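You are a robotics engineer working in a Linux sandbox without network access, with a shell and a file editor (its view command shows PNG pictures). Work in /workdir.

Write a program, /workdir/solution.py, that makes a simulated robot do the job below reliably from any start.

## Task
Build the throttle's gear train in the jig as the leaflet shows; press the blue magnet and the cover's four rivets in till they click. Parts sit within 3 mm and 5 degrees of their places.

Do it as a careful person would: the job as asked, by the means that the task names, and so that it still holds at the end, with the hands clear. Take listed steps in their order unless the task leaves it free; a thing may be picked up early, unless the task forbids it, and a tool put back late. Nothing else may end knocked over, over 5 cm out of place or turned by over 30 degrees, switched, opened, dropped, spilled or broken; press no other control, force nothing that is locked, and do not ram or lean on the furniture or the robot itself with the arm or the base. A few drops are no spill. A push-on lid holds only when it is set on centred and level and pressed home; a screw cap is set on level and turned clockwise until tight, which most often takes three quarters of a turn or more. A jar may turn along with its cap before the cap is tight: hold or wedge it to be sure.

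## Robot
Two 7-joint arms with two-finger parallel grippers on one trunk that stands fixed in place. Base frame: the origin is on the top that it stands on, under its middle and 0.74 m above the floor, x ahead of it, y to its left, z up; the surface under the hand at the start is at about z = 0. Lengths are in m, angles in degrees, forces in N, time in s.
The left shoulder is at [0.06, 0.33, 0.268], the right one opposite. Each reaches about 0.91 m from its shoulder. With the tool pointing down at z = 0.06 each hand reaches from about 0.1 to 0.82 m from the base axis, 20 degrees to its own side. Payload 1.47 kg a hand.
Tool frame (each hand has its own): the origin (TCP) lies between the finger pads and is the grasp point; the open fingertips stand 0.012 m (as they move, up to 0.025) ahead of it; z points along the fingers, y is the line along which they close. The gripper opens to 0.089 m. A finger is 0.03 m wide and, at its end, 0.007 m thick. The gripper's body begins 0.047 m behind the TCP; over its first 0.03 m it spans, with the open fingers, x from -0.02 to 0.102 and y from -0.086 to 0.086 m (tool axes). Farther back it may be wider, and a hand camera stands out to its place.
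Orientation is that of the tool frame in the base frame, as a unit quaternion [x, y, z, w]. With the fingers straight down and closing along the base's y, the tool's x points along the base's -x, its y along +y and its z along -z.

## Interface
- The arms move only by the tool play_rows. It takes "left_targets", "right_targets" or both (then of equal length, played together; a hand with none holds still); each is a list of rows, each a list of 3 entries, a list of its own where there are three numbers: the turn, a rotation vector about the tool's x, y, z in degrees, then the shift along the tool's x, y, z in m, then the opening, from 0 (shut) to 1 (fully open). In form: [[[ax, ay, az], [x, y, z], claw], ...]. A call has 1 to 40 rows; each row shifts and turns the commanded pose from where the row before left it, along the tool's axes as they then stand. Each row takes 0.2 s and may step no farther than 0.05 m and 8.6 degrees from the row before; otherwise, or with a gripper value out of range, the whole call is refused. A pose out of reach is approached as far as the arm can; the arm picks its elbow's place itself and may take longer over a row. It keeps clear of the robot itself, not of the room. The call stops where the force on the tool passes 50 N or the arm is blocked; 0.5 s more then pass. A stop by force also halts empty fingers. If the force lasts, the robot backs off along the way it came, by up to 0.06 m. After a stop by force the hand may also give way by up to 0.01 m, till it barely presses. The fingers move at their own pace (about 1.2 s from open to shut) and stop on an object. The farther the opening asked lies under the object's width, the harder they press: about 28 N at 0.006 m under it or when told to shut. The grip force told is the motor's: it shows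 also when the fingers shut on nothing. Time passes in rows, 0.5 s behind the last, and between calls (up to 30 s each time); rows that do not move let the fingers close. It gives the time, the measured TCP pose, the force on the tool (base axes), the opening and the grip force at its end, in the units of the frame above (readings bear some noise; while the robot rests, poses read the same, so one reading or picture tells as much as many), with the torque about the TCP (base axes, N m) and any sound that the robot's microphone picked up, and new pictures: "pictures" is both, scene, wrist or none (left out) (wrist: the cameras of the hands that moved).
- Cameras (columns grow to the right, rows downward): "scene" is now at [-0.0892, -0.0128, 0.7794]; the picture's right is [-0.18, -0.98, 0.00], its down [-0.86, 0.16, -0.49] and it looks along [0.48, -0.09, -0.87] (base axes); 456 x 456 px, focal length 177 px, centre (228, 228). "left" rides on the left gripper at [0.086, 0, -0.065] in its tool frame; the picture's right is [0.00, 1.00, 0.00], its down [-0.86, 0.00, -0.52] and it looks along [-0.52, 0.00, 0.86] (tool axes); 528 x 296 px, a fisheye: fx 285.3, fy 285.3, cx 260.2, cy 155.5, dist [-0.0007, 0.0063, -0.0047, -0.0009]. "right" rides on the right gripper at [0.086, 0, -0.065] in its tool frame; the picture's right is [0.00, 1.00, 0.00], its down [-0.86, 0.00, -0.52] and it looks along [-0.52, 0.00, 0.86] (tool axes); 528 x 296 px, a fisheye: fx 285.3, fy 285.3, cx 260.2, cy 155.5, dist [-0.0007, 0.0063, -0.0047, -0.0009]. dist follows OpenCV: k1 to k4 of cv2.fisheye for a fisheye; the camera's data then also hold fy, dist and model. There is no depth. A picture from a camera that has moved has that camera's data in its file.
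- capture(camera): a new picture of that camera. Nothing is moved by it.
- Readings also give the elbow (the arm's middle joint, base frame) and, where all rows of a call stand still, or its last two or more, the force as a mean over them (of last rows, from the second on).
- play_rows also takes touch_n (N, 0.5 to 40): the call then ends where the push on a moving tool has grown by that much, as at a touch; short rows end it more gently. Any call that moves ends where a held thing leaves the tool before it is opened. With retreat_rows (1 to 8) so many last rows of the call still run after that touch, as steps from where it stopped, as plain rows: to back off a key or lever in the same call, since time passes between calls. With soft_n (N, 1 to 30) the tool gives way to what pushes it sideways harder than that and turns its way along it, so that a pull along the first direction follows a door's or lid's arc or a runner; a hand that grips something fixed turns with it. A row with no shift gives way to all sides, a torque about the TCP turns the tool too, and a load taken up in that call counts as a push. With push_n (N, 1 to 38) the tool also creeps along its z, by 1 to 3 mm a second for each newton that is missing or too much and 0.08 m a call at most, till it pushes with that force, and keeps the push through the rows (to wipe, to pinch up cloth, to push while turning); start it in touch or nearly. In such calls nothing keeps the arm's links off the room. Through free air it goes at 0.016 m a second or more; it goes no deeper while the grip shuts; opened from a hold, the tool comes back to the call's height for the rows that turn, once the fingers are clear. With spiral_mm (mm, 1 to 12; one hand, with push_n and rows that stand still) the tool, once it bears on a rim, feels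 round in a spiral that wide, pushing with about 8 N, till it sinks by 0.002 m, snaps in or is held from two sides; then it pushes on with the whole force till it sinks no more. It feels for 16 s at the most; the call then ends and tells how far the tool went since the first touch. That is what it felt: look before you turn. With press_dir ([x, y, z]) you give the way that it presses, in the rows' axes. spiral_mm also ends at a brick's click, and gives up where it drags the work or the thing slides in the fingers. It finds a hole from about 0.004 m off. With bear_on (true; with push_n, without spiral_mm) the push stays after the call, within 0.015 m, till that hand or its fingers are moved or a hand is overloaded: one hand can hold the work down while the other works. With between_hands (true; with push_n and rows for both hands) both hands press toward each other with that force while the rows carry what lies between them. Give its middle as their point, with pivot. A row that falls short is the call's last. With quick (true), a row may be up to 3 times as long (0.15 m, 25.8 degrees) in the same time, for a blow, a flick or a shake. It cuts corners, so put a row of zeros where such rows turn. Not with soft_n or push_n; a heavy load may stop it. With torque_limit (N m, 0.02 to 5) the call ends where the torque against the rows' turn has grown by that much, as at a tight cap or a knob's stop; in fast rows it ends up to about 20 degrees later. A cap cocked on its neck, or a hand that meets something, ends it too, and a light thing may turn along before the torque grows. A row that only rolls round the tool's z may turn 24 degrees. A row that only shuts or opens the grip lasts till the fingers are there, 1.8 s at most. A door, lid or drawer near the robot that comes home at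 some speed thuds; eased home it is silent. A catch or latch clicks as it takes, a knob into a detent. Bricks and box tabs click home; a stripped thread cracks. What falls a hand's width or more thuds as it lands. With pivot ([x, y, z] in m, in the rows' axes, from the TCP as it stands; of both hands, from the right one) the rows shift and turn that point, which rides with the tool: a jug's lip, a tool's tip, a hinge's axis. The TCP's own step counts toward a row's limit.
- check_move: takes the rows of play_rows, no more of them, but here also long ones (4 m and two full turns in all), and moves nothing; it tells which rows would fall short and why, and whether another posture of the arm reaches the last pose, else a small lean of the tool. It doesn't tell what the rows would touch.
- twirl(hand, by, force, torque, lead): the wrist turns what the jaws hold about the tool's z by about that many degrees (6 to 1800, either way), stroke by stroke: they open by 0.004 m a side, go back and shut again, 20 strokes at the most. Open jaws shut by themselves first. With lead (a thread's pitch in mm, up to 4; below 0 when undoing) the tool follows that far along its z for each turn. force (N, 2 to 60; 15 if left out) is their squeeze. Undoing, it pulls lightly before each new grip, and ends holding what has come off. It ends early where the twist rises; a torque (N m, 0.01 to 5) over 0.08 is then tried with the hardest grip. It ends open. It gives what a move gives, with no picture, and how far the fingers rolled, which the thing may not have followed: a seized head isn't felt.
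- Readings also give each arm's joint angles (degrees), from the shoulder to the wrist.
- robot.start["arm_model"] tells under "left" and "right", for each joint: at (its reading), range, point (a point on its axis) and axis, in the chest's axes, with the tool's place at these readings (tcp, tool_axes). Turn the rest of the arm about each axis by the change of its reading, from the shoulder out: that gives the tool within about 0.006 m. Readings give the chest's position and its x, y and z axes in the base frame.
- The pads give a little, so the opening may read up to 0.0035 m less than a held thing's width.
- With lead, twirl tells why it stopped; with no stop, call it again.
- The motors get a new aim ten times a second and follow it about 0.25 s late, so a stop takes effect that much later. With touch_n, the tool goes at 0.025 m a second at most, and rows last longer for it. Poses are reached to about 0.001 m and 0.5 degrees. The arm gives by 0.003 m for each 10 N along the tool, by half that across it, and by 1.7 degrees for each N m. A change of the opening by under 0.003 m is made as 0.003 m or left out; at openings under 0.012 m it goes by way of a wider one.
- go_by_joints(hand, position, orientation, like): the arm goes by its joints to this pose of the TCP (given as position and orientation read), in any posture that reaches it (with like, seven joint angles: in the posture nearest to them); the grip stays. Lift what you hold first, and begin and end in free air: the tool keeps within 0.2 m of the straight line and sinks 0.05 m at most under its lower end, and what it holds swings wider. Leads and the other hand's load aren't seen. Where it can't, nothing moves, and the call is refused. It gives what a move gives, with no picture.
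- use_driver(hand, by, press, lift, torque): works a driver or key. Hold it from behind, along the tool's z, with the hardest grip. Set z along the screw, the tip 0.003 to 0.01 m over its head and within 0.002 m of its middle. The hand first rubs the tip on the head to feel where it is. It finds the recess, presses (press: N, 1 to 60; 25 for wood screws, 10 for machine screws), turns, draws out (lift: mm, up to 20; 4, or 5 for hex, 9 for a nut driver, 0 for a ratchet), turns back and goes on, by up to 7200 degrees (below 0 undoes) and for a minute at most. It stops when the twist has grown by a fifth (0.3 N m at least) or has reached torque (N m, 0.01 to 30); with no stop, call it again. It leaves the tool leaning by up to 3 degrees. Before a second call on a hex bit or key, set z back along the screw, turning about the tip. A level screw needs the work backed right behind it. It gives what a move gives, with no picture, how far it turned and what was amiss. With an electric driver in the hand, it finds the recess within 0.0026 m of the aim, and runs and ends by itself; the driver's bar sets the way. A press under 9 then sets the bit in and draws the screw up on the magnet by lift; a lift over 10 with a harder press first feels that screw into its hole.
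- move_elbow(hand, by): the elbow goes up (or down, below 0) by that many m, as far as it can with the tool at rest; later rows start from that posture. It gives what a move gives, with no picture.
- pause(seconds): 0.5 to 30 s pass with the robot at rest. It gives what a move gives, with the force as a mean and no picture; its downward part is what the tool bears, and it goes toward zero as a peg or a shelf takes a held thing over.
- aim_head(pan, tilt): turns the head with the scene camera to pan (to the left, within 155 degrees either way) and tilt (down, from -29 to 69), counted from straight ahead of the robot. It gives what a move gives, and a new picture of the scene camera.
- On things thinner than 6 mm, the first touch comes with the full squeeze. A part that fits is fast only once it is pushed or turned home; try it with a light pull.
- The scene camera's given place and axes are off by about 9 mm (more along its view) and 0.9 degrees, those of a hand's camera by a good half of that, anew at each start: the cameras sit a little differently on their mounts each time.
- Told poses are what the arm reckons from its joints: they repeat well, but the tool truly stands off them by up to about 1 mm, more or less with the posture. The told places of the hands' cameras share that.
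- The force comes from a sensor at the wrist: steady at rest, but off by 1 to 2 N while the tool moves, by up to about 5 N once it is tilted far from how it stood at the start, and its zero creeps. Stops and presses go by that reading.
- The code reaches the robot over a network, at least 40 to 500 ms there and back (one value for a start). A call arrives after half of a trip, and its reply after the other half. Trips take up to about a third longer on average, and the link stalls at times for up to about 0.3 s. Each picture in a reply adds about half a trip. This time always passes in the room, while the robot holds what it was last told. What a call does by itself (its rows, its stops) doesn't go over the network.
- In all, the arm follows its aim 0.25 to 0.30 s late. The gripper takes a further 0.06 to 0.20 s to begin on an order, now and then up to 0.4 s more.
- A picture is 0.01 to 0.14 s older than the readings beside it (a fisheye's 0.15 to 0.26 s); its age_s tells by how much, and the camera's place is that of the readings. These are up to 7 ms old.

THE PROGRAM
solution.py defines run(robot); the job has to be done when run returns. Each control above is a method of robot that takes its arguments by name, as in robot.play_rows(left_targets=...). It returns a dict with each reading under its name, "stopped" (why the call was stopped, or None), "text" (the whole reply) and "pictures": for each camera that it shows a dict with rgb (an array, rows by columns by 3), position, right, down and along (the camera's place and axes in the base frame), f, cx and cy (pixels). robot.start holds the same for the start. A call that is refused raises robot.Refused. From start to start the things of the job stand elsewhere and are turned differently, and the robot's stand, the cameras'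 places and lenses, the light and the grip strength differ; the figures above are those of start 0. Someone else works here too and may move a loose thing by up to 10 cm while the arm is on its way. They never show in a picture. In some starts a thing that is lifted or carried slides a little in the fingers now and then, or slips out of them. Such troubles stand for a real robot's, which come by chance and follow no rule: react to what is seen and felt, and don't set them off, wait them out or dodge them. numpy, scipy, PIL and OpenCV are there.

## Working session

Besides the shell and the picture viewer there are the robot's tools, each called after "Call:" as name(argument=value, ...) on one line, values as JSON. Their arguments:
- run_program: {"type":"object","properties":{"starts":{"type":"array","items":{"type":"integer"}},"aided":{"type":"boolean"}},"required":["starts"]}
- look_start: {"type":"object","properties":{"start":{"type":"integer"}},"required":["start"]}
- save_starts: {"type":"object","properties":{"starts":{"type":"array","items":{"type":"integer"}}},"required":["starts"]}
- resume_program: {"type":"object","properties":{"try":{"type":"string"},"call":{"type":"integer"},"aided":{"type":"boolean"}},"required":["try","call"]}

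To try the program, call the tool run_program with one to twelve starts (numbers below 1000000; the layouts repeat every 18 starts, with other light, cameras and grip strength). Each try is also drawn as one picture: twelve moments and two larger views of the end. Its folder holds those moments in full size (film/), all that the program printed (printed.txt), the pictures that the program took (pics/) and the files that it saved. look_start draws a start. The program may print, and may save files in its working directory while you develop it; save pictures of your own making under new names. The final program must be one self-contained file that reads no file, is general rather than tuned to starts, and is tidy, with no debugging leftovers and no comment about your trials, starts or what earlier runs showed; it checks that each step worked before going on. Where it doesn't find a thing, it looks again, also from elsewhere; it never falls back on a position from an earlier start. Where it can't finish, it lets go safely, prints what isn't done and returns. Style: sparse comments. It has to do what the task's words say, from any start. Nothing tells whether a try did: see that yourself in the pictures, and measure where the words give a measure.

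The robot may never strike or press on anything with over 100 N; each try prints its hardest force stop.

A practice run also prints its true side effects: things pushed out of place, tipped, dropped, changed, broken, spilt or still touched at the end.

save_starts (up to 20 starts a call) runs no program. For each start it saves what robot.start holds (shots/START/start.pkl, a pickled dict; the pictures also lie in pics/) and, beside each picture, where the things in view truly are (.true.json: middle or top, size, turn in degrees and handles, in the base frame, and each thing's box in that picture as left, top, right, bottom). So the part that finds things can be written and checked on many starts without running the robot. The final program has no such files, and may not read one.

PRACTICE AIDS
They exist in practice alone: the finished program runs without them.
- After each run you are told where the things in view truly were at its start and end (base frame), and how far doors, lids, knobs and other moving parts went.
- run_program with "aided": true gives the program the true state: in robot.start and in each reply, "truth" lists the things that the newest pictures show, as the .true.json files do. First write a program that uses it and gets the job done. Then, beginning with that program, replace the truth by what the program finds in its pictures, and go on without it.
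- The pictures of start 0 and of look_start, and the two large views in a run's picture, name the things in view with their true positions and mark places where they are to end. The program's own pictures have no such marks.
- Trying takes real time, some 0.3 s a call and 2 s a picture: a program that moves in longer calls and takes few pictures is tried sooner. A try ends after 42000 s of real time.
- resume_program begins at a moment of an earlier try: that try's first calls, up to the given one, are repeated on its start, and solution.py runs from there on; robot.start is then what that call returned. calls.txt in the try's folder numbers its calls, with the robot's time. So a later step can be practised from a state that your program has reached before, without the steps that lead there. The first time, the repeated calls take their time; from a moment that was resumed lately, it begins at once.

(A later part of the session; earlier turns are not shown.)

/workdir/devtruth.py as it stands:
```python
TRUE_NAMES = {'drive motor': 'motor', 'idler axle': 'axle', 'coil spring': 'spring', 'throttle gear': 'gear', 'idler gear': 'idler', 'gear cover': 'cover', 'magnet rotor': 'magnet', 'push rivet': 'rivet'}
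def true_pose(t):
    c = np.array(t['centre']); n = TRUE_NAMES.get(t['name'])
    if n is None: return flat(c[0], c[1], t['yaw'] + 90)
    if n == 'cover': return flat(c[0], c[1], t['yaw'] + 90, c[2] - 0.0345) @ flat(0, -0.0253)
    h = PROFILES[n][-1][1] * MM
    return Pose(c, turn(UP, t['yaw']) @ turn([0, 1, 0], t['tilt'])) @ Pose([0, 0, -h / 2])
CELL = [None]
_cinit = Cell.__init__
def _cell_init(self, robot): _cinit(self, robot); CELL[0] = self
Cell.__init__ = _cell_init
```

```bash
cd /workdir && cat src/h_handling.py
```

```text
# ---------------------------------------------------------------- taking and putting

def see_racked(axle, view, near, reach):
    """Finds the dark gap between the axle and its holder; a hole that is dark all through is empty."""
    out = ring((0, 0, 0), 1, 32)[1]
    front = out[out @ unit((view.eye - near) * [1, 1, 0]) > -0.2]
    spots = plane_grid(flat(*near[:2], z=HOLDER_TOP * MM), reach, reach, 0.25 * MM).reshape(-1, 1, 3)
    inner, gap, outer = (view.sample(view.light, spots + front * r * MM).mean(1) for r in (1.2, 3.4, 5.2))
    score = 0.3 * inner + 0.7 * outer - gap
    k = score.argmax()
    note('racked', round(score[k], 2), round(inner[k] - outer[k], 2), versus(CELL[0], axle, flat(*spots[k, 0, :2], z=AXLE_STAND[2])))
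    if score[k] > 0.12 and inner[k] > outer[k] - 0.9:
        axle.pose, axle.racked = flat(*spots[k, 0, :2], z=AXLE_STAND[2]), True
    elif axle.racked:
        axle.lose(near)


def measure(cell, part, views):
    """Fits the part to close pictures, at its place or else where it shows; gives the worse likeness and the pose."""
    spot, floor = part.pose @ part.middle, part.lowest(part.pose)
    raised = floor > 8 * MM and distance(cell.supports(), spot[None])[0] < 0.03
    score, pose = locate(cell, part, views, spot, floor=floor * raised)
    if score < 0.87:
        score, pose = max((score, pose), search(cell, part, views), key=lambda pair: pair[0])
    sightings = [Sighting(cell, view, part, pose) for view in views]
    return min([score] + [likeness([s], pose) for s in sightings if s.share > 0.4]), pose


def inspect(cell, part):
    """Measures a loose part from close by and from two sides."""
    for _ in range(4):
        if part.name == 'axle' and (part.racked or part.missing):
            stand = cell.jig @ AXLE_STAND
            see_racked(part, cell.look_at(stand + UP * 0.014, 0.17, (31, 22, 40), without=[part]), stand, 0.011)
        find_lost(cell, part)
        if part.racked:
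            return
        spot, away = part.pose @ part.middle, 0.17 if part.profile else 0.22
        views = []
        for slants in ((0, 20, 35), (40, 25, 52, 10)):
            try:
                views.append(cell.look_at(spot, away, slants, avoid=[view.eye for view in views], without=[part]))
            except Trouble as trouble:
                print(f'{part.name}: {trouble}')
        score, pose = measure(cell, part, views) if views else (0, part.pose)
        note('inspect', part.name, round(score, 2), versus(cell, part, pose))
        if score > 0.55:
            part.pose = levelled(pose) if part.profile else pose
            review(cell, views[-1])
            unsought = any(other.missing and not other.sought for other in cell.parts)
            if not unsought and norm(pose @ part.middle - spot) < 0.02:
                return
        else:
            part.lose(spot)
            part.decoys += (spot,)
    raise Trouble(f'the {part.name} could not be measured')


def holds(arm):
    return arm.held is not None and abs(arm.width - arm.held.width) < 2.8 * MM


def check_hold(arm):
    if arm.held and not holds(arm):
        raise Trouble(f'the {arm.held.name} is not between the fingers')


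def see_held(cell, arm, view):
    """Measures how far the part has slid between the pads, along a way that was down and that the camera can see."""
    part, grasp = arm.held, arm.held.grasp
    sight = unit(grasp @ part.middle - CAMERA.p)
    way = min(unit(np.array([part.down, view.tool.R.T @ -UP]) * [1, 0, 1]), key=lambda way: abs(way @ sight))
    sightings = [Sighting(cell, view, part, view.tool @ grasp, 0.016)]

    def vary(slide):
        return view.tool @ grasp.moved(way * slide * MM)

    start = max((0, 3, 6, 10), key=lambda slide: likeness(sightings, vary(slide)) - 0.003 * slide)
    pose = fit(sightings, lambda x: vary(start + x[0]), [3])
    new, score = view.tool.inv() @ pose, likeness(sightings, pose)
    note('held', view.name, part.name, round(score, 2), round(sightings[0].share, 2), np.round((new.p - grasp.p) / MM, 1), round(abs(way @ sight), 2), 'TRUE', slid(cell, arm))
    if sightings[0].share > 0.3 and score > 0.7 and abs(way @ sight) < 0.85 and norm(new.p - grasp.p) > 1.8 * MM:
        part.grasp = new


def steep(view, point):
    """Tells whether the camera looks down enough to judge how far along the bench the point is."""
    return angle(view.eye - point, UP) < 57


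def see_loose(cell, part, view):
    """Checks that the part still lies where it was measured, and measures it anew from the hand's posture."""
    sighting, rough = Sighting(cell, view, part, part.pose, 0.012), part.pose
    middle = rough @ part.middle
    pose = fit([sighting], lambda x: nudged(part, rough, *x), [1.5, 1.5, 1])
    score, shift = likeness([sighting], pose), pose @ part.middle - middle
    note('hover', part.name, round(score, 2), round(sighting.share, 2), np.round(shift / MM, 2), versus(cell, part, pose), steep(view, middle))
    if sighting.share < 0.3:
        return
    if score < 0.5:
        part.lose(middle)
        raise Trouble(f'the {part.name} is no longer where it was')
    if not steep(view, middle):
        ahead = unit((middle - view.eye) * [1, 1, 0])
        pose = rough.moved(shift - ahead * (shift @ ahead) * (abs(shift @ ahead) < 0.012))
    if score > 0.75 or norm(pose.p - rough.p) > 6 * MM:
        part.pose = pose
    if norm(part.pose @ part.middle - middle) > 6 * MM:
        raise Trouble(f'the {part.name} has moved')


def lift(cell, arm, straight=False):
    """Lifts the hand and what it holds, aslant where something is in the way above."""
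    start, sides = arm.aim, np.zeros((3, 3))
    if not straight:
        sides = np.vstack([sides[0], ring(sides[0], 0.045, 12)[0]])
        q, strain = arm.chain.solve([start.moved(side + UP * HOVER) for side in sides], [arm.joints] * len(sides), 16)
        scores = 0.02 * (np.isfinite(strain) & (cell.arm_room(arm, q) > 0)) + 2 * MM * ~sides.any(1)
        for k, side in enumerate(sides):
            room = cell.tool_room(arm, [start.moved(shift) for shift in np.linspace(UP * 0.01, side + UP * HOVER, 6)[1:]])
            scores[k] += 2 * min(room.min(), 4 * MM) + min(room[-1], 8 * MM)
        sides = sides[np.argsort(-scores)[:3]]
    for side in sides:
        if side.any():
            note('aslant', np.round(side / MM))
            arm.line(start.moved(UP * 0.01), 0.005, touch_n=10)
        if not arm.line(start.moved(side + UP * HOVER), 0.005, touch_n=10)['stopped']:
            return
        check_hold(arm)
        arm.line(start.moved(UP * 0.003), 0.005, touch_n=6)
    raise Trouble('the hand is caught under something')


def take(cell, part, plan):
    arm, grip, pick = plan.pick.arm, plan.grip, plan.pick
    part.failures += ((arm.hand, grip.name),)
    if abs(arm.width - pick.opening) > 2 * MM:
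        arm.grip(pick.opening)
    cell.travel(arm, pick.posture)
    if part.racked:
        see_racked(part, cell.look(arm), part.pose.p, 0.005)
        if part.missing:
            raise Trouble('the axle is no longer in its holder')
    else:
        see_loose(cell, part, cell.look(arm))
    source = part.pose @ flat(0, 0, plan.spin)
    tool = source @ grip.tool
    arm.settle(tool.moved(pick.way * 0.035), MM)
    thin = grip.width < 0.01
    low = thin and (source @ part.middle)[2] < 0.01
    tool = tool.moved(UP * 0.002 * low)
    if arm.line(tool, 0.004, touch_n=6)['stopped']:
        raise Trouble('the fingers met something')
    arm.settle(tool, 0.4 * MM if thin else 0.9 * MM, 2)
    if low:  # so thin a part is only held with the fingertips right down on the bench
        arm.line(arm.aim.moved(-UP * 0.007), 0.001, touch_n=3)
    arm.grip(max(0.0, grip.width - 8 * MM))
    grasp = arm.pose.inv() @ source
    part.grasp = Pose(grasp.p * [1, 0, 1] + grip.tool.inv().p * [0, 1, 0], grip.tool.R.T)
    arm.held, part.pose, part.width, part.down = part, None, grip.width, tool.R.T @ -UP
    check_hold(arm)
    see_gripped(cell, arm)
    lift(cell, arm, part.racked)
    part.racked = False
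    check_hold(arm)
    part.failures = part.failures[:-1]


def see_gripped(cell, arm):
    """Measures where along the pads the part lies; one that is far off is left where it is."""
    part, view = arm.held, cell.look(arm)
    believed = view.tool @ part.grasp
    along = unit(np.cross(view.tool.R[:, 1], UP))
    sightings = [Sighting(cell, view, part, believed, 0.018)]
    start = max(range(-15, 16, 3), key=lambda x: likeness(sightings, believed.moved(along * x * MM)) - 0.003 * abs(x))
    pose = fit(sightings, lambda x: believed.moved(along * (start + x[0]) * MM), [30])
    off, score = (pose.p - believed.p) @ along, likeness(sightings, pose)
    note('gripped', view.name, part.name, round(score, 2), round(sightings[0].share, 2), np.round(view.tool.R.T @ along * off / MM, 1), 'TRUE', slid(cell, arm))
    if part.name != 'axle' and score > 0.7 and abs(off) > 2.5 * MM and steep(view, believed @ part.middle):
        part.grasp = view.tool.inv() @ pose
        if abs(off) > 5 * MM:
            let_go(arm, wider(part.width, 4))
            raise Trouble(f'the {part.name} was not gripped as meant')


def see_jig(cell, arm, view):
    """The jig's pose as this picture has it, which cancels the arm's own error in this posture."""
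    fitted = [part for part in cell.parts if part.fitted]
    screens = [solid for part in fitted for solid in part.prisms()]
    screens += placed(view.tool, [(frame, size + mm(2, 2, 2, 0)) for frame, size in finger_prisms(view.width)])
    if arm.held:
        screens += placed(view.tool @ arm.held.grasp, arm.held.shape)
    holes = JIG_HOLES[:6 - min(len(fitted), 2)]

    def vary(x):
        return arm.jig @ flat(x[0] * MM, x[1] * MM, x[3], x[2] * MM)

    def residuals(x):
        return np.r_[((view.project(vary(x) @ points) - uv) * normal).sum(1) * 0.6, x / [2, 2, 0.7, 0.4]]

    x = np.zeros(4)
    for reach in (5, 2):
        points, uv, normal = hole_edges(view, vary(x), holes, reach, lambda p: ~hidden(screens, view.eye, p))
        if len(points) < 20:
            return arm.jig
        x = least_squares(residuals, x, loss='soft_l1', f_scale=0.3).x
    note('jig', len(points), np.round(x, 2), round(float(np.median(np.abs(residuals(x)))) / 0.6, 2))
    return vary(x)


def seats(cell, part, jig):
    """The poses in which the part may be let go in the jig, and the height of the way down to them."""
    spots, entry, release, _ = SEATS[part.name]
    taken = [other.seat for other in cell.parts if other.name == part.name and other.fitted]
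    return ([(jig @ Pose(mm(*spot, release)) @ flat(0, 0, spin), 0) for spot in spots if spot not in taken
             for spin in (SPINS if part.profile else [0])], (entry - release + 14) * MM)


def carry(cell, arm, targets, rise):
    """Brings the held part over the best of the targets; gives that target and the opening for letting go."""
    part = arm.held
    found = put_stations(cell, part, part.grasp.inv(), part.width, targets, rise, [arm], least=-1.5 * MM)
    if not found:
        raise Trouble(f'the {part.name} cannot be put down in this grip')
    cell.travel(arm, found[0].posture)
    check_hold(arm)
    return targets[found[0].index][0], found[0].opening


def let_go(arm, opening):
    part = arm.held
    part.pose, part.grasp, arm.held = arm.pose @ part.grasp, None, None
    arm.grip(opening)


def insert(cell, arm):
    """Lowers the held part into its place in the jig, feeling for the way in where it bears on a rim."""
    part = arm.held
    _, entry, release, home = SEATS[part.name]
    seat, opening = carry(cell, arm, *seats(cell, part, arm.jig))
    seat = arm.jig.inv() @ seat

    def tool_at(height):
        return jig @ seat.moved(mm(0, 0, height - release)) @ part.grasp.inv()

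    def foot():
        return (jig.inv() @ (arm.pose @ part.grasp.p))[2] / MM

    for _ in range(2):
        view = cell.look(arm)
        jig = see_jig(cell, arm, view) if part.name != 'rivet' else arm.jig
        see_held(cell, arm, view)
        arm.settle(tool_at(entry + 12))
        if part.name != 'axle' and not arm.line(tool_at(entry + 4), 0.004, touch_n=4)['stopped']:
            arm.settle(tool_at(entry + 4))
        clicks = cell.clicks
        arm.line(tool_at(release if release > home + 1 else home - 6), 0.0015, touch_n=4)
        note('down', part.name, np.round((jig.inv() @ (arm.pose @ part.grasp.p) - seat.p) / MM, 1))
        for _ in range(2):
            check_hold(arm)
            before = foot()
            if before > release + 2:
                arm.play([arm.row()] * 3, push_n=8, spiral_mm=5, press_dir=(arm.pose.R.T @ -UP).tolist())
                arm.aim = arm.pose
                note('spiral', part.name, np.round((jig.inv() @ (arm.pose @ part.grasp.p) - seat.p) / MM, 1))
            if entry - 5 > before > foot() - 1 > before - 2:
                break
        cell.look(arm); note('in', 'TRUE', slid(cell, arm))
        check_hold(arm)
        if foot() < max(release + 2.5, entry - 5):
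            break
        arm.line(arm.aim.moved(UP * (entry + 14 - foot()) * MM), 0.005)
    else:
        raise Trouble(f'the {part.name} did not go in')
    let_go(arm, opening)
    set_in(arm, part, jig, seat)
    part.clicked = cell.clicks > clicks
    lift(cell, arm, straight=True)
    see_seated(cell, part, cell.look(arm))


def set_in(arm, part, jig, seat):
    """Takes the part to be in that seat, which is then checked by touch."""
    spots, _, release, home = SEATS[part.name]
    part.seat = min(spots, key=lambda spot: norm(mm(*spot) - seat.p[:2]))
    part.pose = jig @ seat.moved(mm(0, 0, home - release))
    part.hand, part.fitted, part.clicked = arm.hand, True, False


def see_seated(cell, part, view):
    """Checks in the picture that the part stands in its place, if it shows against the jig."""
    sighting = Sighting(cell, view, part, part.pose, 0.014)
    score = max(likeness([sighting], part.pose.moved(UP * high * MM)) for high in range(-2, 15, 2))
    note('seated', part.name, round(score, 2), round(sighting.share, 2), truth_in_jig(cell, part.name))
    if sighting.share > 0.5 and score < 0.45:
        part.lose(part.pose @ part.middle)
        raise Trouble(f'the {part.name} is not to be seen in its place')


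def lay(cell, arm, targets):
    """Puts the held part down on the bench."""
    part = arm.held
    target, opening = carry(cell, arm, targets, HOVER)
    see_held(cell, arm, cell.look(arm))
    tool = target @ part.grasp.inv()
    arm.settle(tool.moved(UP * 0.015), MM)
    arm.line(tool.moved(-UP * 0.002), 0.002, touch_n=4)
    let_go(arm, opening)
    lift(cell, arm, straight=True)


def plan_roll(cell, part):
    """How to roll a lying part away from what it lies against: (station, the hand's stroke, the part's shift)."""
    z0, z1, radius, _ = max(part.profile, key=lambda section: (section[2], section[1] - section[0]))
    centre, across = part.pose @ mm(0, 0, (z0 + z1) / 2), unit(np.cross(UP, part.pose.axis))
    around = cell.solids([part]) + cell.bases()
    side = max(across, -across, key=lambda way: distance(around, centre + way * mm(5, 10, 20, 30)[:, None]).sum())
    level, corners = np.cross(UP, side), oblong(0, 0, tip_reach(0) / MM, 15, 6.5)
    options = []
    for skew, slope, lean, yaw in product((-25, 0, 25), (-20, -10, 0, 15), range(-45, 46, 15), range(0, 360, 90)):
        tilt = turn(level, slope)
        edge, normal = tilt @ turn(UP, skew) @ side, tilt @ UP
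        R = tilt @ turn(UP, skew) @ turn(side, lean) @ tool_axes(heading(side) + yaw)
        tips, half = corners @ R.T, 5 if yaw % 180 else 13
        middle = tips[tips @ normal < (tips @ normal).min() + 1e-5].mean(0)
        for behind in (-8, -3, 2):
            roll = min(behind + half, 8 if skew else 14) * MM
            touch = centre + normal * radius * MM + level * roll * (edge @ level) / 2
            if roll > 3 * MM:
                cost = (lean / 50) ** 2 + (slope / 20) ** 2 + abs(skew) / 50 + (0.014 - roll) * 300
                options.append((cost, Pose(touch - edge * behind * MM - middle, R), roll * (side + tilt @ side), roll * side))
    room = cell.hand_room([tool.moved(stroke) for _, tool, stroke, _ in options], 0.0, [part])
    options = [option for option, gap in zip(options, room) if gap > 2 * MM]
    found = stations(cell, part, [option[1] for option in options], [option[0] for option in options],
                     0.0, [0.0], HOVER, cell.arms.values(), aslant=True)
    return found and (found[0], *options[found[0].index][2:])


def roll_clear(cell, part):
    """Rolls a lying part into the open under the shut fingertips."""
    found = part.profile and abs(part.pose.axis[2]) < 0.45 and plan_roll(cell, part)
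    if not found:
        return False
    station, stroke, shift = found
    arm, tool = station.arm, station.tool
    note('roll', part.name, arm.hand, np.round(stroke / MM), np.round(tool.axis, 2))
    arm.grip(0)
    cell.travel(arm, station.posture)
    arm.settle(tool.moved(station.way * 0.012), MM)
    if arm.line(tool.moved(-station.way * 0.003), 0.0015, touch_n=3)['stopped']:
        arm.line(arm.aim.moved(stroke), 0.002, push_n=4, press_dir=(arm.pose.R.T @ -UP).tolist())
        part.pose = part.pose.moved(shift)
    arm.aim = arm.pose
    arm.line(arm.aim.moved(UP * 0.005), 0.0004)
    lift(cell, arm)
    return True


def press(cell, part):
    """Feels that the part is down in its place; a snap fit is pushed on, harder step by step till it clicks."""
    width, level = mm(*FACES.get(part.name, (0, part.height)))
    top = part.pose @ np.r_[part.middle[:2], level] + cell.jig.R @ mm(2.2 * np.sign(part.seat[0]), 0, 0)
    tools = [Pose(top + UP * (tip_reach(width) + MM), tool_axes(heading(cell.jig.R[:, 0]) + yaw)) for yaw in SPINS]
    found = stations(cell, part, tools, np.zeros(len(tools)), width, [width], 0.04, cell.arms.values(), least=0.5 * MM)
    if not found:
        raise Trouble(f'the {part.name} cannot be reached to press it')
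    station = min(found, key=lambda station: station.cost + 2 * (station.arm.hand != part.hand))
    arm, tool = station.arm, station.tool

    def high():
        return (arm.pose.p - tool.p)[2] + MM

    arm.grip(width)
    cell.travel(arm, station.posture)
    if not arm.line(tool.moved(UP * 0.018), 0.005, touch_n=4)['stopped']:
        arm.settle(tool.moved(UP * 0.018), MM)
    rest, clicks = arm.force, cell.clicks
    arm.line(tool.moved(-UP * 0.006), 0.0015, touch_n=4)
    note('press touch', part.name, np.round((arm.pose.p - tool.p) / MM + UP, 1))
    there = -3 * MM < high() < 12 * MM
    for _ in range(20 if there and (part.name in SNAPS or high() > 1.5 * MM) else 0):
        push = arm.force - rest
        if cell.clicks > clicks or push[2] > (44 if part.name in SNAPS and not part.clicked else 10) or norm(arm.force) > 46:
            break
        if arm.line(arm.aim.moved(MM * (push * [0.3, 0.3, 0] - 2.5 * UP)))['stopped']:
            break
    proud = high()
    note('press end', np.round((arm.pose.p - tool.p) / MM + UP, 1), arm.force - rest, cell.clicks - clicks)
    arm.line(tool.moved(UP * 0.04), 0.01)
    cell.look(arm); note('pressed', truth_in_jig(cell, part.name))
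    part.clicked |= cell.clicks > clicks
    if proud < -3 * MM:
        part.lose(top)
        raise Trouble(f'the {part.name} is not in its place')
    if proud > 2.5 * MM and not part.clicked:
        part.pose, part.fitted = part.pose.moved(UP * proud), False
        raise Trouble(f'the {part.name} stands too high')
    if part.name in SNAPS and not part.clicked:
        raise Trouble(f'the {part.name} did not click')
```

```bash
cd /workdir && cat src/i_job.py; cat dev.sh build.sh final.py sm.py
```

```text
# ---------------------------------------------------------------- the job

ORDER = ['motor', 'axle', 'spring', 'gear', 'magnet', 'idler', 'cover'] + 4 * ['rivet']


def spun(part, pose):
    return [(pose @ flat(0, 0, spin), 0) for spin in (SPINS if part.profile else [0])]


def lying_over(cell, part):
    """The loose parts that would be swept along if this one were lifted."""
    sweep = np.vstack([part.pose @ (f * part.outline()) + UP * z for f in (1, 0.7) for z in (0.004, 0.01, 0.02)])
    return [other for other in cell.parts if other is not part and not other.fitted and other.pose is not None
            and (other.pose @ other.middle)[2] > (part.pose @ part.middle)[2] + 2 * MM
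            and distance(other.prisms(), sweep).min() < 0]


def plan_relay(cell, part, bar):
    """A move to a free spot of the bench from where the part is easier to fit than the bar: (plan, targets)."""
    for tilt in LAYS[part.name]:
        places = free_places(cell, part, tilt)
        for _ in range(3):
            onward = places and plan_move(cell, part, places, *seats(cell, part, cell.jig), most=5.9)
            if not onward or onward.cost > bar:
                break
            targets = spun(part, onward.source) + [(pose, 3) for pose, _ in spun(part, onward.source.moved(UP * 0.009))]
            plan = plan_move(cell, part, [(part.pose, 0)], targets, HOVER)
            if plan:
                return plan, targets
            places = [place for place in places if norm((place[0].p - onward.source.p)[:2]) > 0.04]
        targets = [(pose @ flat(0, 0, spin), cost) for pose, cost in free_places(cell, part, tilt) for spin in (0, 180)]
        plan = np.isinf(bar) and targets and plan_move(cell, part, [(part.pose, 0)], targets, HOVER)
        if plan:
            return plan, targets


def lay_anew(cell, part, bar=np.inf):
    found = plan_relay(cell, part, bar)
    if found:
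        plan, targets = found
        note('relay', part.name, plan.pick.arm.hand, plan.grip.name, round(plan.cost, 1), len(targets), np.round(targets[0][0].p, 2), round(angle(targets[0][0].axis, UP)))
        take(cell, part, plan)
        lay(cell, plan.pick.arm, targets)
        part.relaid += 1
    return bool(found)


def fetch(cell, part):
    """Takes the part in a grip that suits its seat, or does a step toward that; gives the arm that holds it."""
    inspect(cell, part)
    blockers = lying_over(cell, part)
    if not blockers:
        plan = plan_move(cell, part, [(part.pose, 0)], *seats(cell, part, cell.jig), most=5.9)
        cost = plan.cost if plan else np.inf
        if cost > 8.5 + 3 * part.relaid and lay_anew(cell, part, cost - 2.5):
            return None
        if plan:
            note('plan', plan.pick.arm.hand, plan.grip.name, round(plan.cost, 1), np.round(plan.grip.tool.p / MM, 1), round(plan.pick.opening / MM), np.round(plan.pick.way, 1))
            take(cell, part, plan)
            return plan.pick.arm
        if roll_clear(cell, part):
            return None
        blockers = [other for other in cell.parts if other is not part and not other.fitted and not other.missing
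                    and distance(other.prisms(), part.pose @ part.outline()).min() < 0.045]
    for other in blockers:
        inspect(cell, other)
        if lay_anew(cell, other):
            return None
    raise Trouble(f'no grip was found for the {part.name}')


def recover(cell, wanted=None):
    """Brings the hands clear after a trouble, and gives up a part that has left the fingers."""
    for arm in cell.arms.values():
        arm.aim = arm.pose
        if arm.held and not holds(arm):
            part, arm.held = arm.held, None
            last = arm.pose @ part.grasp
            part.lose(last @ part.middle)
            for seat, _ in seats(cell, part, arm.jig)[0] if part is wanted else ():
                if norm((seat.p - last.p)[:2]) < 6 * MM:
                    set_in(arm, part, arm.jig, arm.jig.inv() @ seat)
            arm.grip(min(FULL_OPEN, arm.width + 0.012))
        if arm.held or cell.hand_room([arm.pose], arm.width)[0] < 0.02:
            lift(cell, arm, straight=arm.held is not None)


def empty_hands(cell):
    """Puts what is held down on a free spot, as near to a handy tilt as the grip allows."""
    for arm in cell.arms.values():
        part = arm.held
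        if part:
            turns = [tool_axes(yaw, pitch) @ part.grasp.R for yaw in range(0, 360, 45) for pitch in range(-75, 76, 15)]
            costs = [min(5 * k + abs(angle(R[:, 2], UP) - tilt) / 2 for k, tilt in enumerate(LAYS[part.name]))
                     for R in turns]
            lay(cell, arm, [(on_spot(part, R, spot).moved(UP * rise), cost + more + 800 * rise)
                            for spot, cost in free_spots(cell, part, 4)
                            for R, more in zip(turns, costs) for rise in (0, 0.009)])


def fit_part(cell, name):
    part, troubled = cell.part(name), False
    for _ in range(14):
        try:
            if troubled:
                recover(cell, part)
                empty_hands(cell)
            troubled = False
            save_state(cell, name)
            if not part.fitted:
                arm = fetch(cell, part)
                if arm:
                    insert(cell, arm)
            if part.fitted:
                return press(cell, part)
        except Trouble as trouble:
            print(f'{name}: {trouble}')
            troubled = True
    raise Trouble(f'the {name} could not be fitted')


def prepare(cell):
    locate_station(cell)
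    for arm in cell.arms.values():
        for left in (2, 1, 0):
            try:
                calibrate_hand(cell, arm)
                break
            except Trouble as trouble:
                print(f'{arm.hand} hand: {trouble}')
                if not left:
                    raise
                recover(cell)
    survey(cell)


def withdraw(cell):
    """Puts down what is still held and takes both hands out of the way."""
    steps = [recover, empty_hands] + [lambda cell, arm=arm: cell.park(arm) for arm in cell.arms.values()]
    for step in 2 * steps if cell.jig else ():
        try:
            step(cell)
        except Trouble as trouble:
            print('withdrawing:', trouble)


def run(robot):
    cell, to_do = Cell(robot), list(ORDER)
    try:
        prepare(cell)
        while to_do:
            fit_part(cell, to_do[0])
            to_do.pop(0)
        print('The gear train is built; the magnet and all four rivets clicked.')
    except Trouble as trouble:
        print(f'Stopped, as {trouble}. Not fitted: {", ".join(to_do)}.')
    finally:
        withdraw(cell)
#!/bin/bash
# dev.sh [run/s_NNN.pkl]: dev build, optionally resuming from a saved state
if [ -n "$1" ]; then echo "RESUME = '$1'" > /tmp/res.py; ./build.sh devlog.py devtruth.py devstate.py /tmp/res.py devresume.py; else ./build.sh devlog.py devtruth.py devstate.py; fi
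#!/bin/bash
cd /workdir; (for f in src/*.py; do cat $f; echo; echo; done; [ -n "$1" ] && cat "$@") | python3 -c "import sys;print(sys.stdin.read().rstrip())" > solution.py; python3 -m py_compile solution.py
# builds the clean solution.py from src
import glob, re, ast, sys
out=[]
for f in sorted(glob.glob('/workdir/src/*.py')):
    lines=[l for l in open(f).read().strip().split('\n') if not re.match(r'\s*(note\(|save_state\(|cell\.look\(arm\); note\()',l)]
    out.append('\n'.join(lines))
s='\n\n\n'.join(out)+'\n'
open('/workdir/solution.py','w').write(s)
tree=ast.parse(s)
for w in ('note','versus','slid','truth','CELL','save_state'):
    assert not re.search(r'\b'+w+r'\b\s*[(\[]',s), w
for i,l in enumerate(s.split('\n'),1):
    if len(l)>120: print('long',i,len(l),l.strip()[:60])
names=[n.name for n in ast.walk(tree) if isinstance(n,(ast.FunctionDef,ast.ClassDef))]+[t.id for n in tree.body if isinstance(n,ast.Assign) for x in n.targets for t in ast.walk(x) if isinstance(t,ast.Name)]
for n in names:
    if len(re.findall(r'\b'+n+r'\b',s))<2 and not n.startswith('__') and n!='run': print('unused',n)
for fn in ast.walk(tree):
    if isinstance(fn,ast.FunctionDef):
        st={n.id for n in ast.walk(fn) if isinstance(n,ast.Name) and isinstance(n.ctx,ast.Store)}|{a.arg for a in fn.args.args}
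        ld={n.id for n in ast.walk(fn) if isinstance(n,ast.Name) and isinstance(n.ctx,ast.Load)}
        for n in st-ld-{'_','self'}: print('unused local',fn.name,n)
print(len(s.split('\n')),'lines')
# sm.py run : the notable lines of a run's logs
import sys, glob, re
for d in sorted(glob.glob(f'/workdir/runs/{sys.argv[1]}*'), key=lambda d:int(d.split('start')[1])):
    print('==', d.split('/')[-1]); n=''; last=None; rep=0
    for l in open(d+'/log.txt'):
        l=l.rstrip(); show=False
        if not l.startswith('#'):
            if l.startswith('REFUSED'): continue
            n=l.split()[0]
            if 'thud' in l or 'passed 50' in l or 'blocked' in l: l=l[:60]+' ... '+l[l.find(' g '):][:150]; show=True
        else:
            w=l.split()[1]
            nums=lambda s:[float(x) for x in re.findall(r'-?\d+\.?\d*', s)]
            if w=='racked': show='-v' in sys.argv or 'err' not in l or max(map(abs,nums(l.split('err')[1])[:2]))>2.5
            elif w in ('held','in','gripped'):
                t=l.split('TRUE')[1]; v=nums(t)
                show=len(v)<5 or max(map(abs,v[:3]))>2.2 or abs(v[3]-v[4])>3.5 or (w!='in' and max(map(abs,nums(l.split('[')[1].split(']')[0])))>2.2)
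            elif w in ('inspect','hover'):
                if 'err' in l:
                    v=nums(l.split('err')[1]); show=max(map(abs,v[:3]))>2.5 or abs(v[3]-v[4])>5 or float(l.split()[3])<0.6
                else: show=True
            elif w=='seated' or w=='pressed': show='-v' in sys.argv
            elif w=='press': show='-v' in sys.argv
            elif w in ('STATE','jig','down','spiral','plan'): show='-v' in sys.argv
            else: show=True
        if show:
            if l==last: rep+=1; continue
            if rep: print(f'     (x{rep+1})'); rep=0
            print(n, l[:170]); last=l
    print('   end', n)
```

```bash
cd /workdir && awk '($1>=205 && $1<=226) || /^#/' runs/037_start62/log.txt | awk '/^205 /{f=1} /^226 /{f=0} f' | cut -c1-260; cat t39.py; cat off.py; ls runs/037_start62 | head -80 | tr '\n' ' '
```

```text
205 t436.4 c46 r389 l line<press<fit_part<run 1  p [259.1, 47.0, 143.5] F [-3.0, 4.9, 11.4] w 0.0 g 22.1  
# press end [-0.1  0.   0.1] [-3.   4.9 11.7] 0
206 t438.4 c46 r390 l line<press<fit_part<run 5  p [258.9, 46.7, 184.2] F [0.2, -0.1, -0.4] w 0.0 g 23.0  
207 t438.4 c46 r391 l look<look<press<fit_part   p [258.9, 46.7, 184.2] F [0.2, -0.1, -0.4] w 0.0 g None  taken
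# pressed [([0.2, 0.5, 113.0], 0, 56.0)]
# STATE 207 idler
208 t441.8 c46 r393 l swing_to<follow<travel<look_at   p [140.6, 132.9, 93.0] F [0.3, 0.1, 0.1] w 0.0 g 22.4 J[ 32 -42  45 167  28  59 138] 
209 t441.8 c46 r394 l look<look<look_at<inspect   p [140.6, 132.9, 93.0] F [0.3, 0.1, 0.1] w 0.0 g None  taken
210 t447.1 c46 r398 l swing_to<follow<travel<look_at   p [147.6, 133.4, 92.8] F [0.2, 0.2, -0.3] w 0.0 g 21.9 J[ 27 -42  43 168  32  60 -20] 
211 t447.1 c46 r399 l look<look<look_at<inspect   p [147.6, 133.4, 92.8] F [0.2, 0.2, -0.3] w 0.0 g None  taken
# inspect idler 0.99 err [-0.7 -0.2 -0.5] tilt 0/0 yaw -1/-136.0
# plan right (14, 0) 3.2 [ 0.   0.  44.1] 26 [0. 0. 1.]
212 t452.0 c48 r403 r grip<take<fetch<fit_part 1  p [195.0, -563.9, 348.4] F [-0.3, 0.0, -0.4] w 26.0 g 0.1  
213 t454.2 c48 r404 l swing_to<follow<park<travel   p [321.6, 279.3, 222.3] F [0.3, 0.0, 0.0] w 0.0 g 22.7 J[-17 -41  22 150  16  74 -10] 
214 t457.0 c48 r406 l swing_to<follow<park<travel   p [195.5, 563.0, 347.1] F [0.4, 0.2, -0.3] w 0.0 g 22.8 J[-58 -41  -1 132  -1  89   1] 
215 t460.5 c49 r409 r swing_to<follow<travel<take   p [360.2, -329.7, 348.2] F [-0.4, 0.0, -0.2] w 26.0 g 0.0 J[ -1 -34   1 128   0  86  60] 
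216 t462.1 c49 r410 r swing_to<follow<travel<take   p [388.8, -84.0, 232.0] F [-0.6, 0.3, -0.2] w 26.0 g 0.1 J[ 15  -9  26 125  -7  67  61] 
217 t463.8 c49 r411 r swing_to<follow<travel<take   p [236.5, 99.9, 140.5] F [-0.1, 0.3, -0.5] w 26.0 g 0.0 J[ 30  10  40 123 -14  54  62] stopped (right hand): the force on the tool passed its limit at 50 N (the readings are from after the stop); the commande
# idler: the arm did not get there
218 t466.9 c49 r413 r line<lift<recover<fit_part 10 {'touch_n': 10} p [236.4, 100.6, 185.8] F [-0.3, 0.4, -0.4] w 26.0 g 0.1  
# STATE 218 idler
219 t472.5 c52 r419 r swing_to<follow<travel<look_at   p [438.6, -314.3, 279.5] F [0.1, 0.6, -0.4] w 26.0 g 0.0 J[-13 -18  19 126  -5  74  30] 
220 t475.3 c52 r421 r swing_to<follow<travel<look_at   p [196.6, -563.4, 348.2] F [-0.1, 0.1, -0.1] w 26.0 g 0.1 J[-56 -40  -2 132  -2  89   2] 
221 t477.7 c52 r422 r swing_to<follow<travel<look_at   p [462.9, -266.7, 257.5] F [-0.1, 0.5, -0.4] w 26.0 g 0.0 J[-12   1  23 110  -4  86 -64] 
222 t480.4 c52 r424 r swing_to<follow<travel<look_at   p [175.3, 166.5, 138.7] F [-0.2, 1.0, -0.6] w 26.0 g 0.1 J[  34   41   46   89   -6   83 -130] 
223 t482.5 c52 r425 r swing_to<follow<travel<look_at   p [174.9, 165.8, 83.8] F [0.0, 0.6, -0.6] w 26.0 g 0.1 J[  34   46   46   92  -10   76 -130] 
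224 t482.5 c52 r426 r look<look<look_at<inspect   p [174.9, 165.8, 83.8] F [0.0, 0.6, -0.6] w 26.0 g None  taken
225 t488.8 c56 r436 r swing_to<follow<travel<look_at   p [174.1, 166.7, 139.1] F [-0.3, 0.6, -0.9] w 26.0 g 0.0 J[  34   41   47   89   -6   82 -130] 
from off import *
import re
def joints_at(run, n):
    J={}
    for l in open(glob.glob(f'/workdir/runs/{run}*')[-1]+'/log.txt'):
        m=re.match(r'(\d+) \S+ \S+ \S+ (l|r) .* J\[([^\]]*)\]',l)
        if m and int(m[1])<=n: J[m[2]]=np.array(m[3].split(),float)
    return J
def explain(cell,arm,q):
    links,radii=arm.chain.link_balls(q)
    out={k:round(float(distance(v,links,radii).min()*1e3)) for k,v in cell.fixtures.items()}
    out['mast']=round(float(distance(MAST,links,radii).min()*1e3))
    return out
if __name__=='__main__':
  run,s,n,x,y=sys.argv[1],int(sys.argv[2]),int(sys.argv[3]),float(sys.argv[4]),float(sys.argv[5])
  cell=state(run,s); J=joints_at(run,n)
  for arm in cell.arms.values(): set_joints(arm,J[arm.hand[0]])
  part=min([p for p in cell.parts if p.pose is not None],key=lambda p:norm((p.pose@p.middle)[:2]-[x,y]))
  part.failures=()
  plan=plan_move(cell,part,[(part.pose,0)],*seats(cell,part,cell.jig),most=5.9)
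  if not plan or plan.cost>8.5+3*part.relaid: plan=plan_relay(cell,part,np.inf)[0]
  arm=plan.pick.arm; set_joints(cell.other(arm),cell.parking(cell.other(arm)))
  arm.readings[f'{arm.hand}_gripper_width']=plan.pick.opening
  print(arm.hand,plan.grip.name,plan.cost,np.round(plan.pick.posture),np.round(plan.pick.tool.axis,2), 'from', arm.joints)
  import time; t=time.process_time(); r=cell.route(arm,plan.pick.posture); print(r and np.round(r), time.process_time()-t)
# offline helpers: load the program's code and saved views
import pickle, glob, sys, numpy as np, cv2
exec(compile(''.join(open(f).read() + '\n' for f in sorted(glob.glob('/workdir/src/*.py'))), 'prog', 'exec'))
np.set_printoptions(precision=2, suppress=True, linewidth=160)
class Fake:
    class Refused(Exception): pass
    def __init__(s, n): s.start = pickle.load(open(f'/workdir/shots/{n % 18}/start.pkl', 'rb'))
def set_joints(arm, q):
    arm.readings[f'{arm.hand}_joint angles'] = list(q); p = arm.chain.pose(np.array(q, float))
    arm.readings[f'{arm.hand}_position'] = p.p; arm.readings[f'{arm.hand}_orientation'] = Rot.from_matrix(p.R).as_quat(); arm.aim = p
def load(f, mount=None):
    d = pickle.load(open(f, 'rb'))
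    if 'told' in d:
        R = d['told'][1]
        pic = dict(rgb=d['rgb'], f=d['focal'][0], fy=d['focal'][1], cx=d['centre'][0], cy=d['centre'][1], dist=d['dist'], position=d['told'][0], right=R[:, 0], down=R[:, 1], along=R[:, 2])
        v = View(pic, d['mount'] if mount is None else mount, Pose(*d['tool']), d['width']); v.truth = d.get('truth'); v.hand = d['hand']
    else:
        v = View(d, np.zeros(6) if mount is None else mount); v.tool = v.told @ CAMERA.inv(); v.width = FULL_OPEN
    v.name = f.split('/')[-1][:-4]
    return v
def zoom(view, centre, half, sc, curves=(), gamma=1.0, pix=(), label=None, rgb=None):
    u, v = view.project(np.array(centre))
    M = np.array([[-1/sc, 0, u+half], [0, -1/sc, v+half]]); n = int(2*half*sc)
    im = cv2.warpAffine(view.rgb if rgb is None else rgb, M, (n, n), flags=cv2.INTER_CUBIC | cv2.WARP_INVERSE_MAP)
    im = (255*(im/255.)**gamma).astype(np.uint8)[..., ::-1].copy()
    for uvs, col in [(view.project(P), (0, 255, 0)) for P in curves] + [(p, (255, 0, 255)) for p in pix]:
        for a in np.stack([(u+half-uvs[:, 0])*sc, (v+half-uvs[:, 1])*sc], -1): cv2.circle(im, (int(a[0]*16), int(a[1]*16)), 13, col, -1, cv2.LINE_AA, 4)
    if label: cv2.putText(im, label, (3, 14), 0, 0.45, (0, 255, 255), 1)
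    return im
def grid(ims, cols, out='/workdir/v/m.png'):
    H = max(i.shape[0] for i in ims); W = max(i.shape[1] for i in ims)
    ims = [np.pad(i, ((0, H-i.shape[0]), (0, W-i.shape[1]), (0, 0))) for i in ims]
    while len(ims) % cols: ims.append(ims[0]*0)
    cv2.imwrite(out, np.vstack([np.hstack(ims[i:i+cols]) for i in range(0, len(ims), cols)]))
exec(open('/workdir/devtruth.py').read())
def dataset(run, pat='*'):
    cal = pickle.load(open(f'/workdir/runs/{run}/cal.pkl', 'rb'))
    views = []
    for f in sorted(glob.glob(f'/workdir/runs/{run}/v_{pat}.pkl')):
        v = load(f); v.mount = cal['mount'][v.hand]; views.append(v)
    return cal, views
RUNS = [f'011_start{n}' for n in (108, 112, 118, 119, 121, 122)]
def make(n): return Cover() if n == 'cover' else Part(n)
def true_cell(run, cal, truth=None):
    cell = Cell(Fake(int(run.split('start')[1]))); cell.jig = Pose(*cal['jig']['right'])
    cell.fixtures = dict(jig=placed(cell.jig, JIG), racks=placed(cell.jig, HOLDER + RACK), sign=placed(cell.jig, SIGN_FRAME))
    for t in truth or cal['truth']:
        if t['name'] in TRUE_NAMES:
            p = make(TRUE_NAMES[t['name']]); p.pose = true_pose(t); p.c = np.array(t['centre']); p.t = t; cell.parts.append(p)
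        else: cell.fixtures['leaflet'] = placed(true_pose(t), LEAFLET); cell.leaflet = true_pose(t)
    return cell
_N = [0]
exec(open('/workdir/devstate.py').read())
def state(run, n): 
    d = glob.glob(f'/workdir/runs/{run}*')[-1]
    return load_state(Fake(int(d.split('start')[1])), f'{d}/s_{n:03d}.pkl')
def vw(run, n): return load(glob.glob(f'/workdir/runs/{run}*/v_{n:03d}_*.pkl')[-1])
def note(*a): print(*a)
def layout(n):
    """a cell with the true first poses of layout n"""
    if n == 6: d = '/workdir/runs/024_start0'
    ds = [d for d in sorted(glob.glob('/workdir/runs/0*_start*')) if int(d.split('start')[1]) % 18 == n and glob.glob(d + '/s_0[0-7]*.pkl') and glob.glob(d + '/v_*survey.pkl')]
    d = ds[-1]; f = sorted(glob.glob(d + '/s_*.pkl'))[0]
    cell = load_state(Fake(n), f); T = []
    for g in sorted(glob.glob(d + '/v_*.pkl')):
        if int(g.split('/v_')[1][:3]) > int(f[-7:-4]): break
        for t in pickle.load(open(g, 'rb'))['truth'] or []:
            if t['name'] in TRUE_NAMES and not any(u['name'] == t['name'] and norm(np.array(u['centre']) - t['centre']) < 0.008 for u in T): T.append(t)
    for p in cell.parts:
        p.surveyed = p.pose
        ts = [t for t in T if TRUE_NAMES[t['name']] == p.name]
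        if p.name == 'axle' or not ts: continue
        t = min(ts, key=lambda t: norm(np.array(t['centre']) - p.pose @ p.middle)) if p.pose is not None else ts[0]
        T.remove(t); p.pose = true_pose(t); p.t = t
        if 5 < t['tilt'] < 175 and p.surveyed is not None: p.pose = p.surveyed.moved(t['centre'] - p.surveyed @ p.middle)
        if p.name == 'rivet' and abs(t['tilt'] - 90) < 2 or t['tilt'] < 2: p.pose = p.pose.moved(-UP * p.lowest(p.pose) * (abs(p.lowest(p.pose)) < 0.002))
        if p.profile: p.pose = levelled(p.pose)
    for arm in cell.arms.values(): set_joints(arm, cell.parking(arm))
    cell.run = d
    return cell
def plan_view(cell, mark=(), sc=0.55):
    """top view, x up"""
    im = np.full((int(800*sc), int(1300*sc), 3), 255, np.uint8)
    def px(P): return np.stack([(0.65 - P[:, 1]) * 1e3 * sc, (0.7 - P[:, 0]) * 1e3 * sc], -1).astype(np.int32)
    around = np.round(ring((0, 0, 0), 1, 16)[1], 9)
    def draw(prisms, col):
        for frame, size in prisms:
            rim = np.sign(around) * size[:3] + around * size[3]
            cv2.polylines(im, [cv2.convexHull(px(frame @ np.vstack([rim + UP * size[2], rim - UP * size[2]])))], True, col, 1, cv2.LINE_AA)
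    for k, v in cell.fixtures.items():
        if k != 'sign': draw(v, (150, 150, 150))
    draw(MAST + cell.bases(21), (0, 0, 0))
    for p in cell.parts:
        if p.pose is not None: draw(p.prisms(), dict(rivet=(0, 0, 255), gear=(0, 140, 255), magnet=(255, 0, 0), spring=(0, 200, 200), motor=(0, 160, 0)).get(p.name, (90, 60, 90)))
    return im
def why(cell, part):
    for g in grips(part, part.pose):
        tools = [part.pose @ flat(0, 0, s) @ g.tool for s in g.spins]
        rooms = np.array([cell.hand_room([t.moved(UP * r) for t in tools], wider(g.width, 2.5), [part]) for r in (0, 0.012, 0.028, 0.045)]) * 1e3
        out = []
        for j in np.argsort(-rooms.min(0))[:3]:
            if rooms[:, j].min() > -3:
                o = []
                for arm in cell.arms.values():
                    q, c = arm.chain.postures([tools[j]]); ok = np.isfinite(c[0])
                    o.append(f'{arm.hand[0]}:' + (f'{c[0].min():.1f}/{cell.arm_room(arm, q[0][ok]).max() * 1e3:.0f}' if ok.any() else '-'))
                out.append(f'{g.spins[j]} {np.round(rooms[:, j]).astype(int)} ' + ' '.join(o))
        if out: print('  ', g.name, round(g.cost, 1), ' | '.join(out))
def nearest(cell, x, y): return min(cell.parts, key=lambda p: norm((cell.jig.inv() @ (p.pose @ p.middle))[:2] - mm(x, y)))
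calls.txt film film.png log.txt pics printed.txt s_057.pkl s_086.pkl s_115.pkl s_143.pkl s_175.pkl s_207.pkl s_218.pkl s_255.pkl s_285.pkl s_304.pkl s_336.pkl s_378.pkl s_416.pkl solution.py v_004_calibrate_hand.pkl v_006_calibrate_hand.pkl v_008_calibrate_hand.pkl v_010_calibrate_hand.pkl v_012_calibrate_hand.pkl v_014_calibrate_hand.pkl v_016_calibrate_hand.pkl v_027_calibrate_hand.pkl v_029_calibrate_hand.pkl v_031_calibrate_hand.pkl v_033_calibrate_hand.pkl v_035_calibrate_hand.pkl v_037_calibrate_hand.pkl v_039_calibrate_hand.pkl v_047_survey.pkl v_049_survey.pkl v_051_survey.pkl v_053_survey.pkl v_055_survey.pkl v_057_survey.pkl v_059_inspect.pkl v_061_inspect.pkl v_064_take.pkl v_068_see_gripped.pkl v_072_insert.pkl v_077_insert.pkl v_080_insert.pkl v_086_press.pkl v_090_inspect.pkl v_093_take.pkl v_098_see_gripped.pkl v_102_insert.pkl v_106_insert.pkl v_109_insert.pkl v_115_press.pkl v_117_inspect.pkl v_119_inspect.pkl v_122_take.pkl v_126_see_gripped.pkl v_130_insert.pkl v_134_insert.pkl v_137_insert.pkl v_143_press.pkl v_146_inspect.pkl v_148_inspect.pkl v_151_take.pkl v_155_see_gripped.pkl v_159_insert.pkl v_165_insert.pkl v_168_insert.pkl v_175_press.pkl v_178_inspect.pkl v_180_inspect.pkl v_183_take.pkl v_187_see_gripped.pkl v_191_insert.pkl v_196_insert.pkl v_199_insert.pkl v_207_press.pkl v_209_inspect.pkl 
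```

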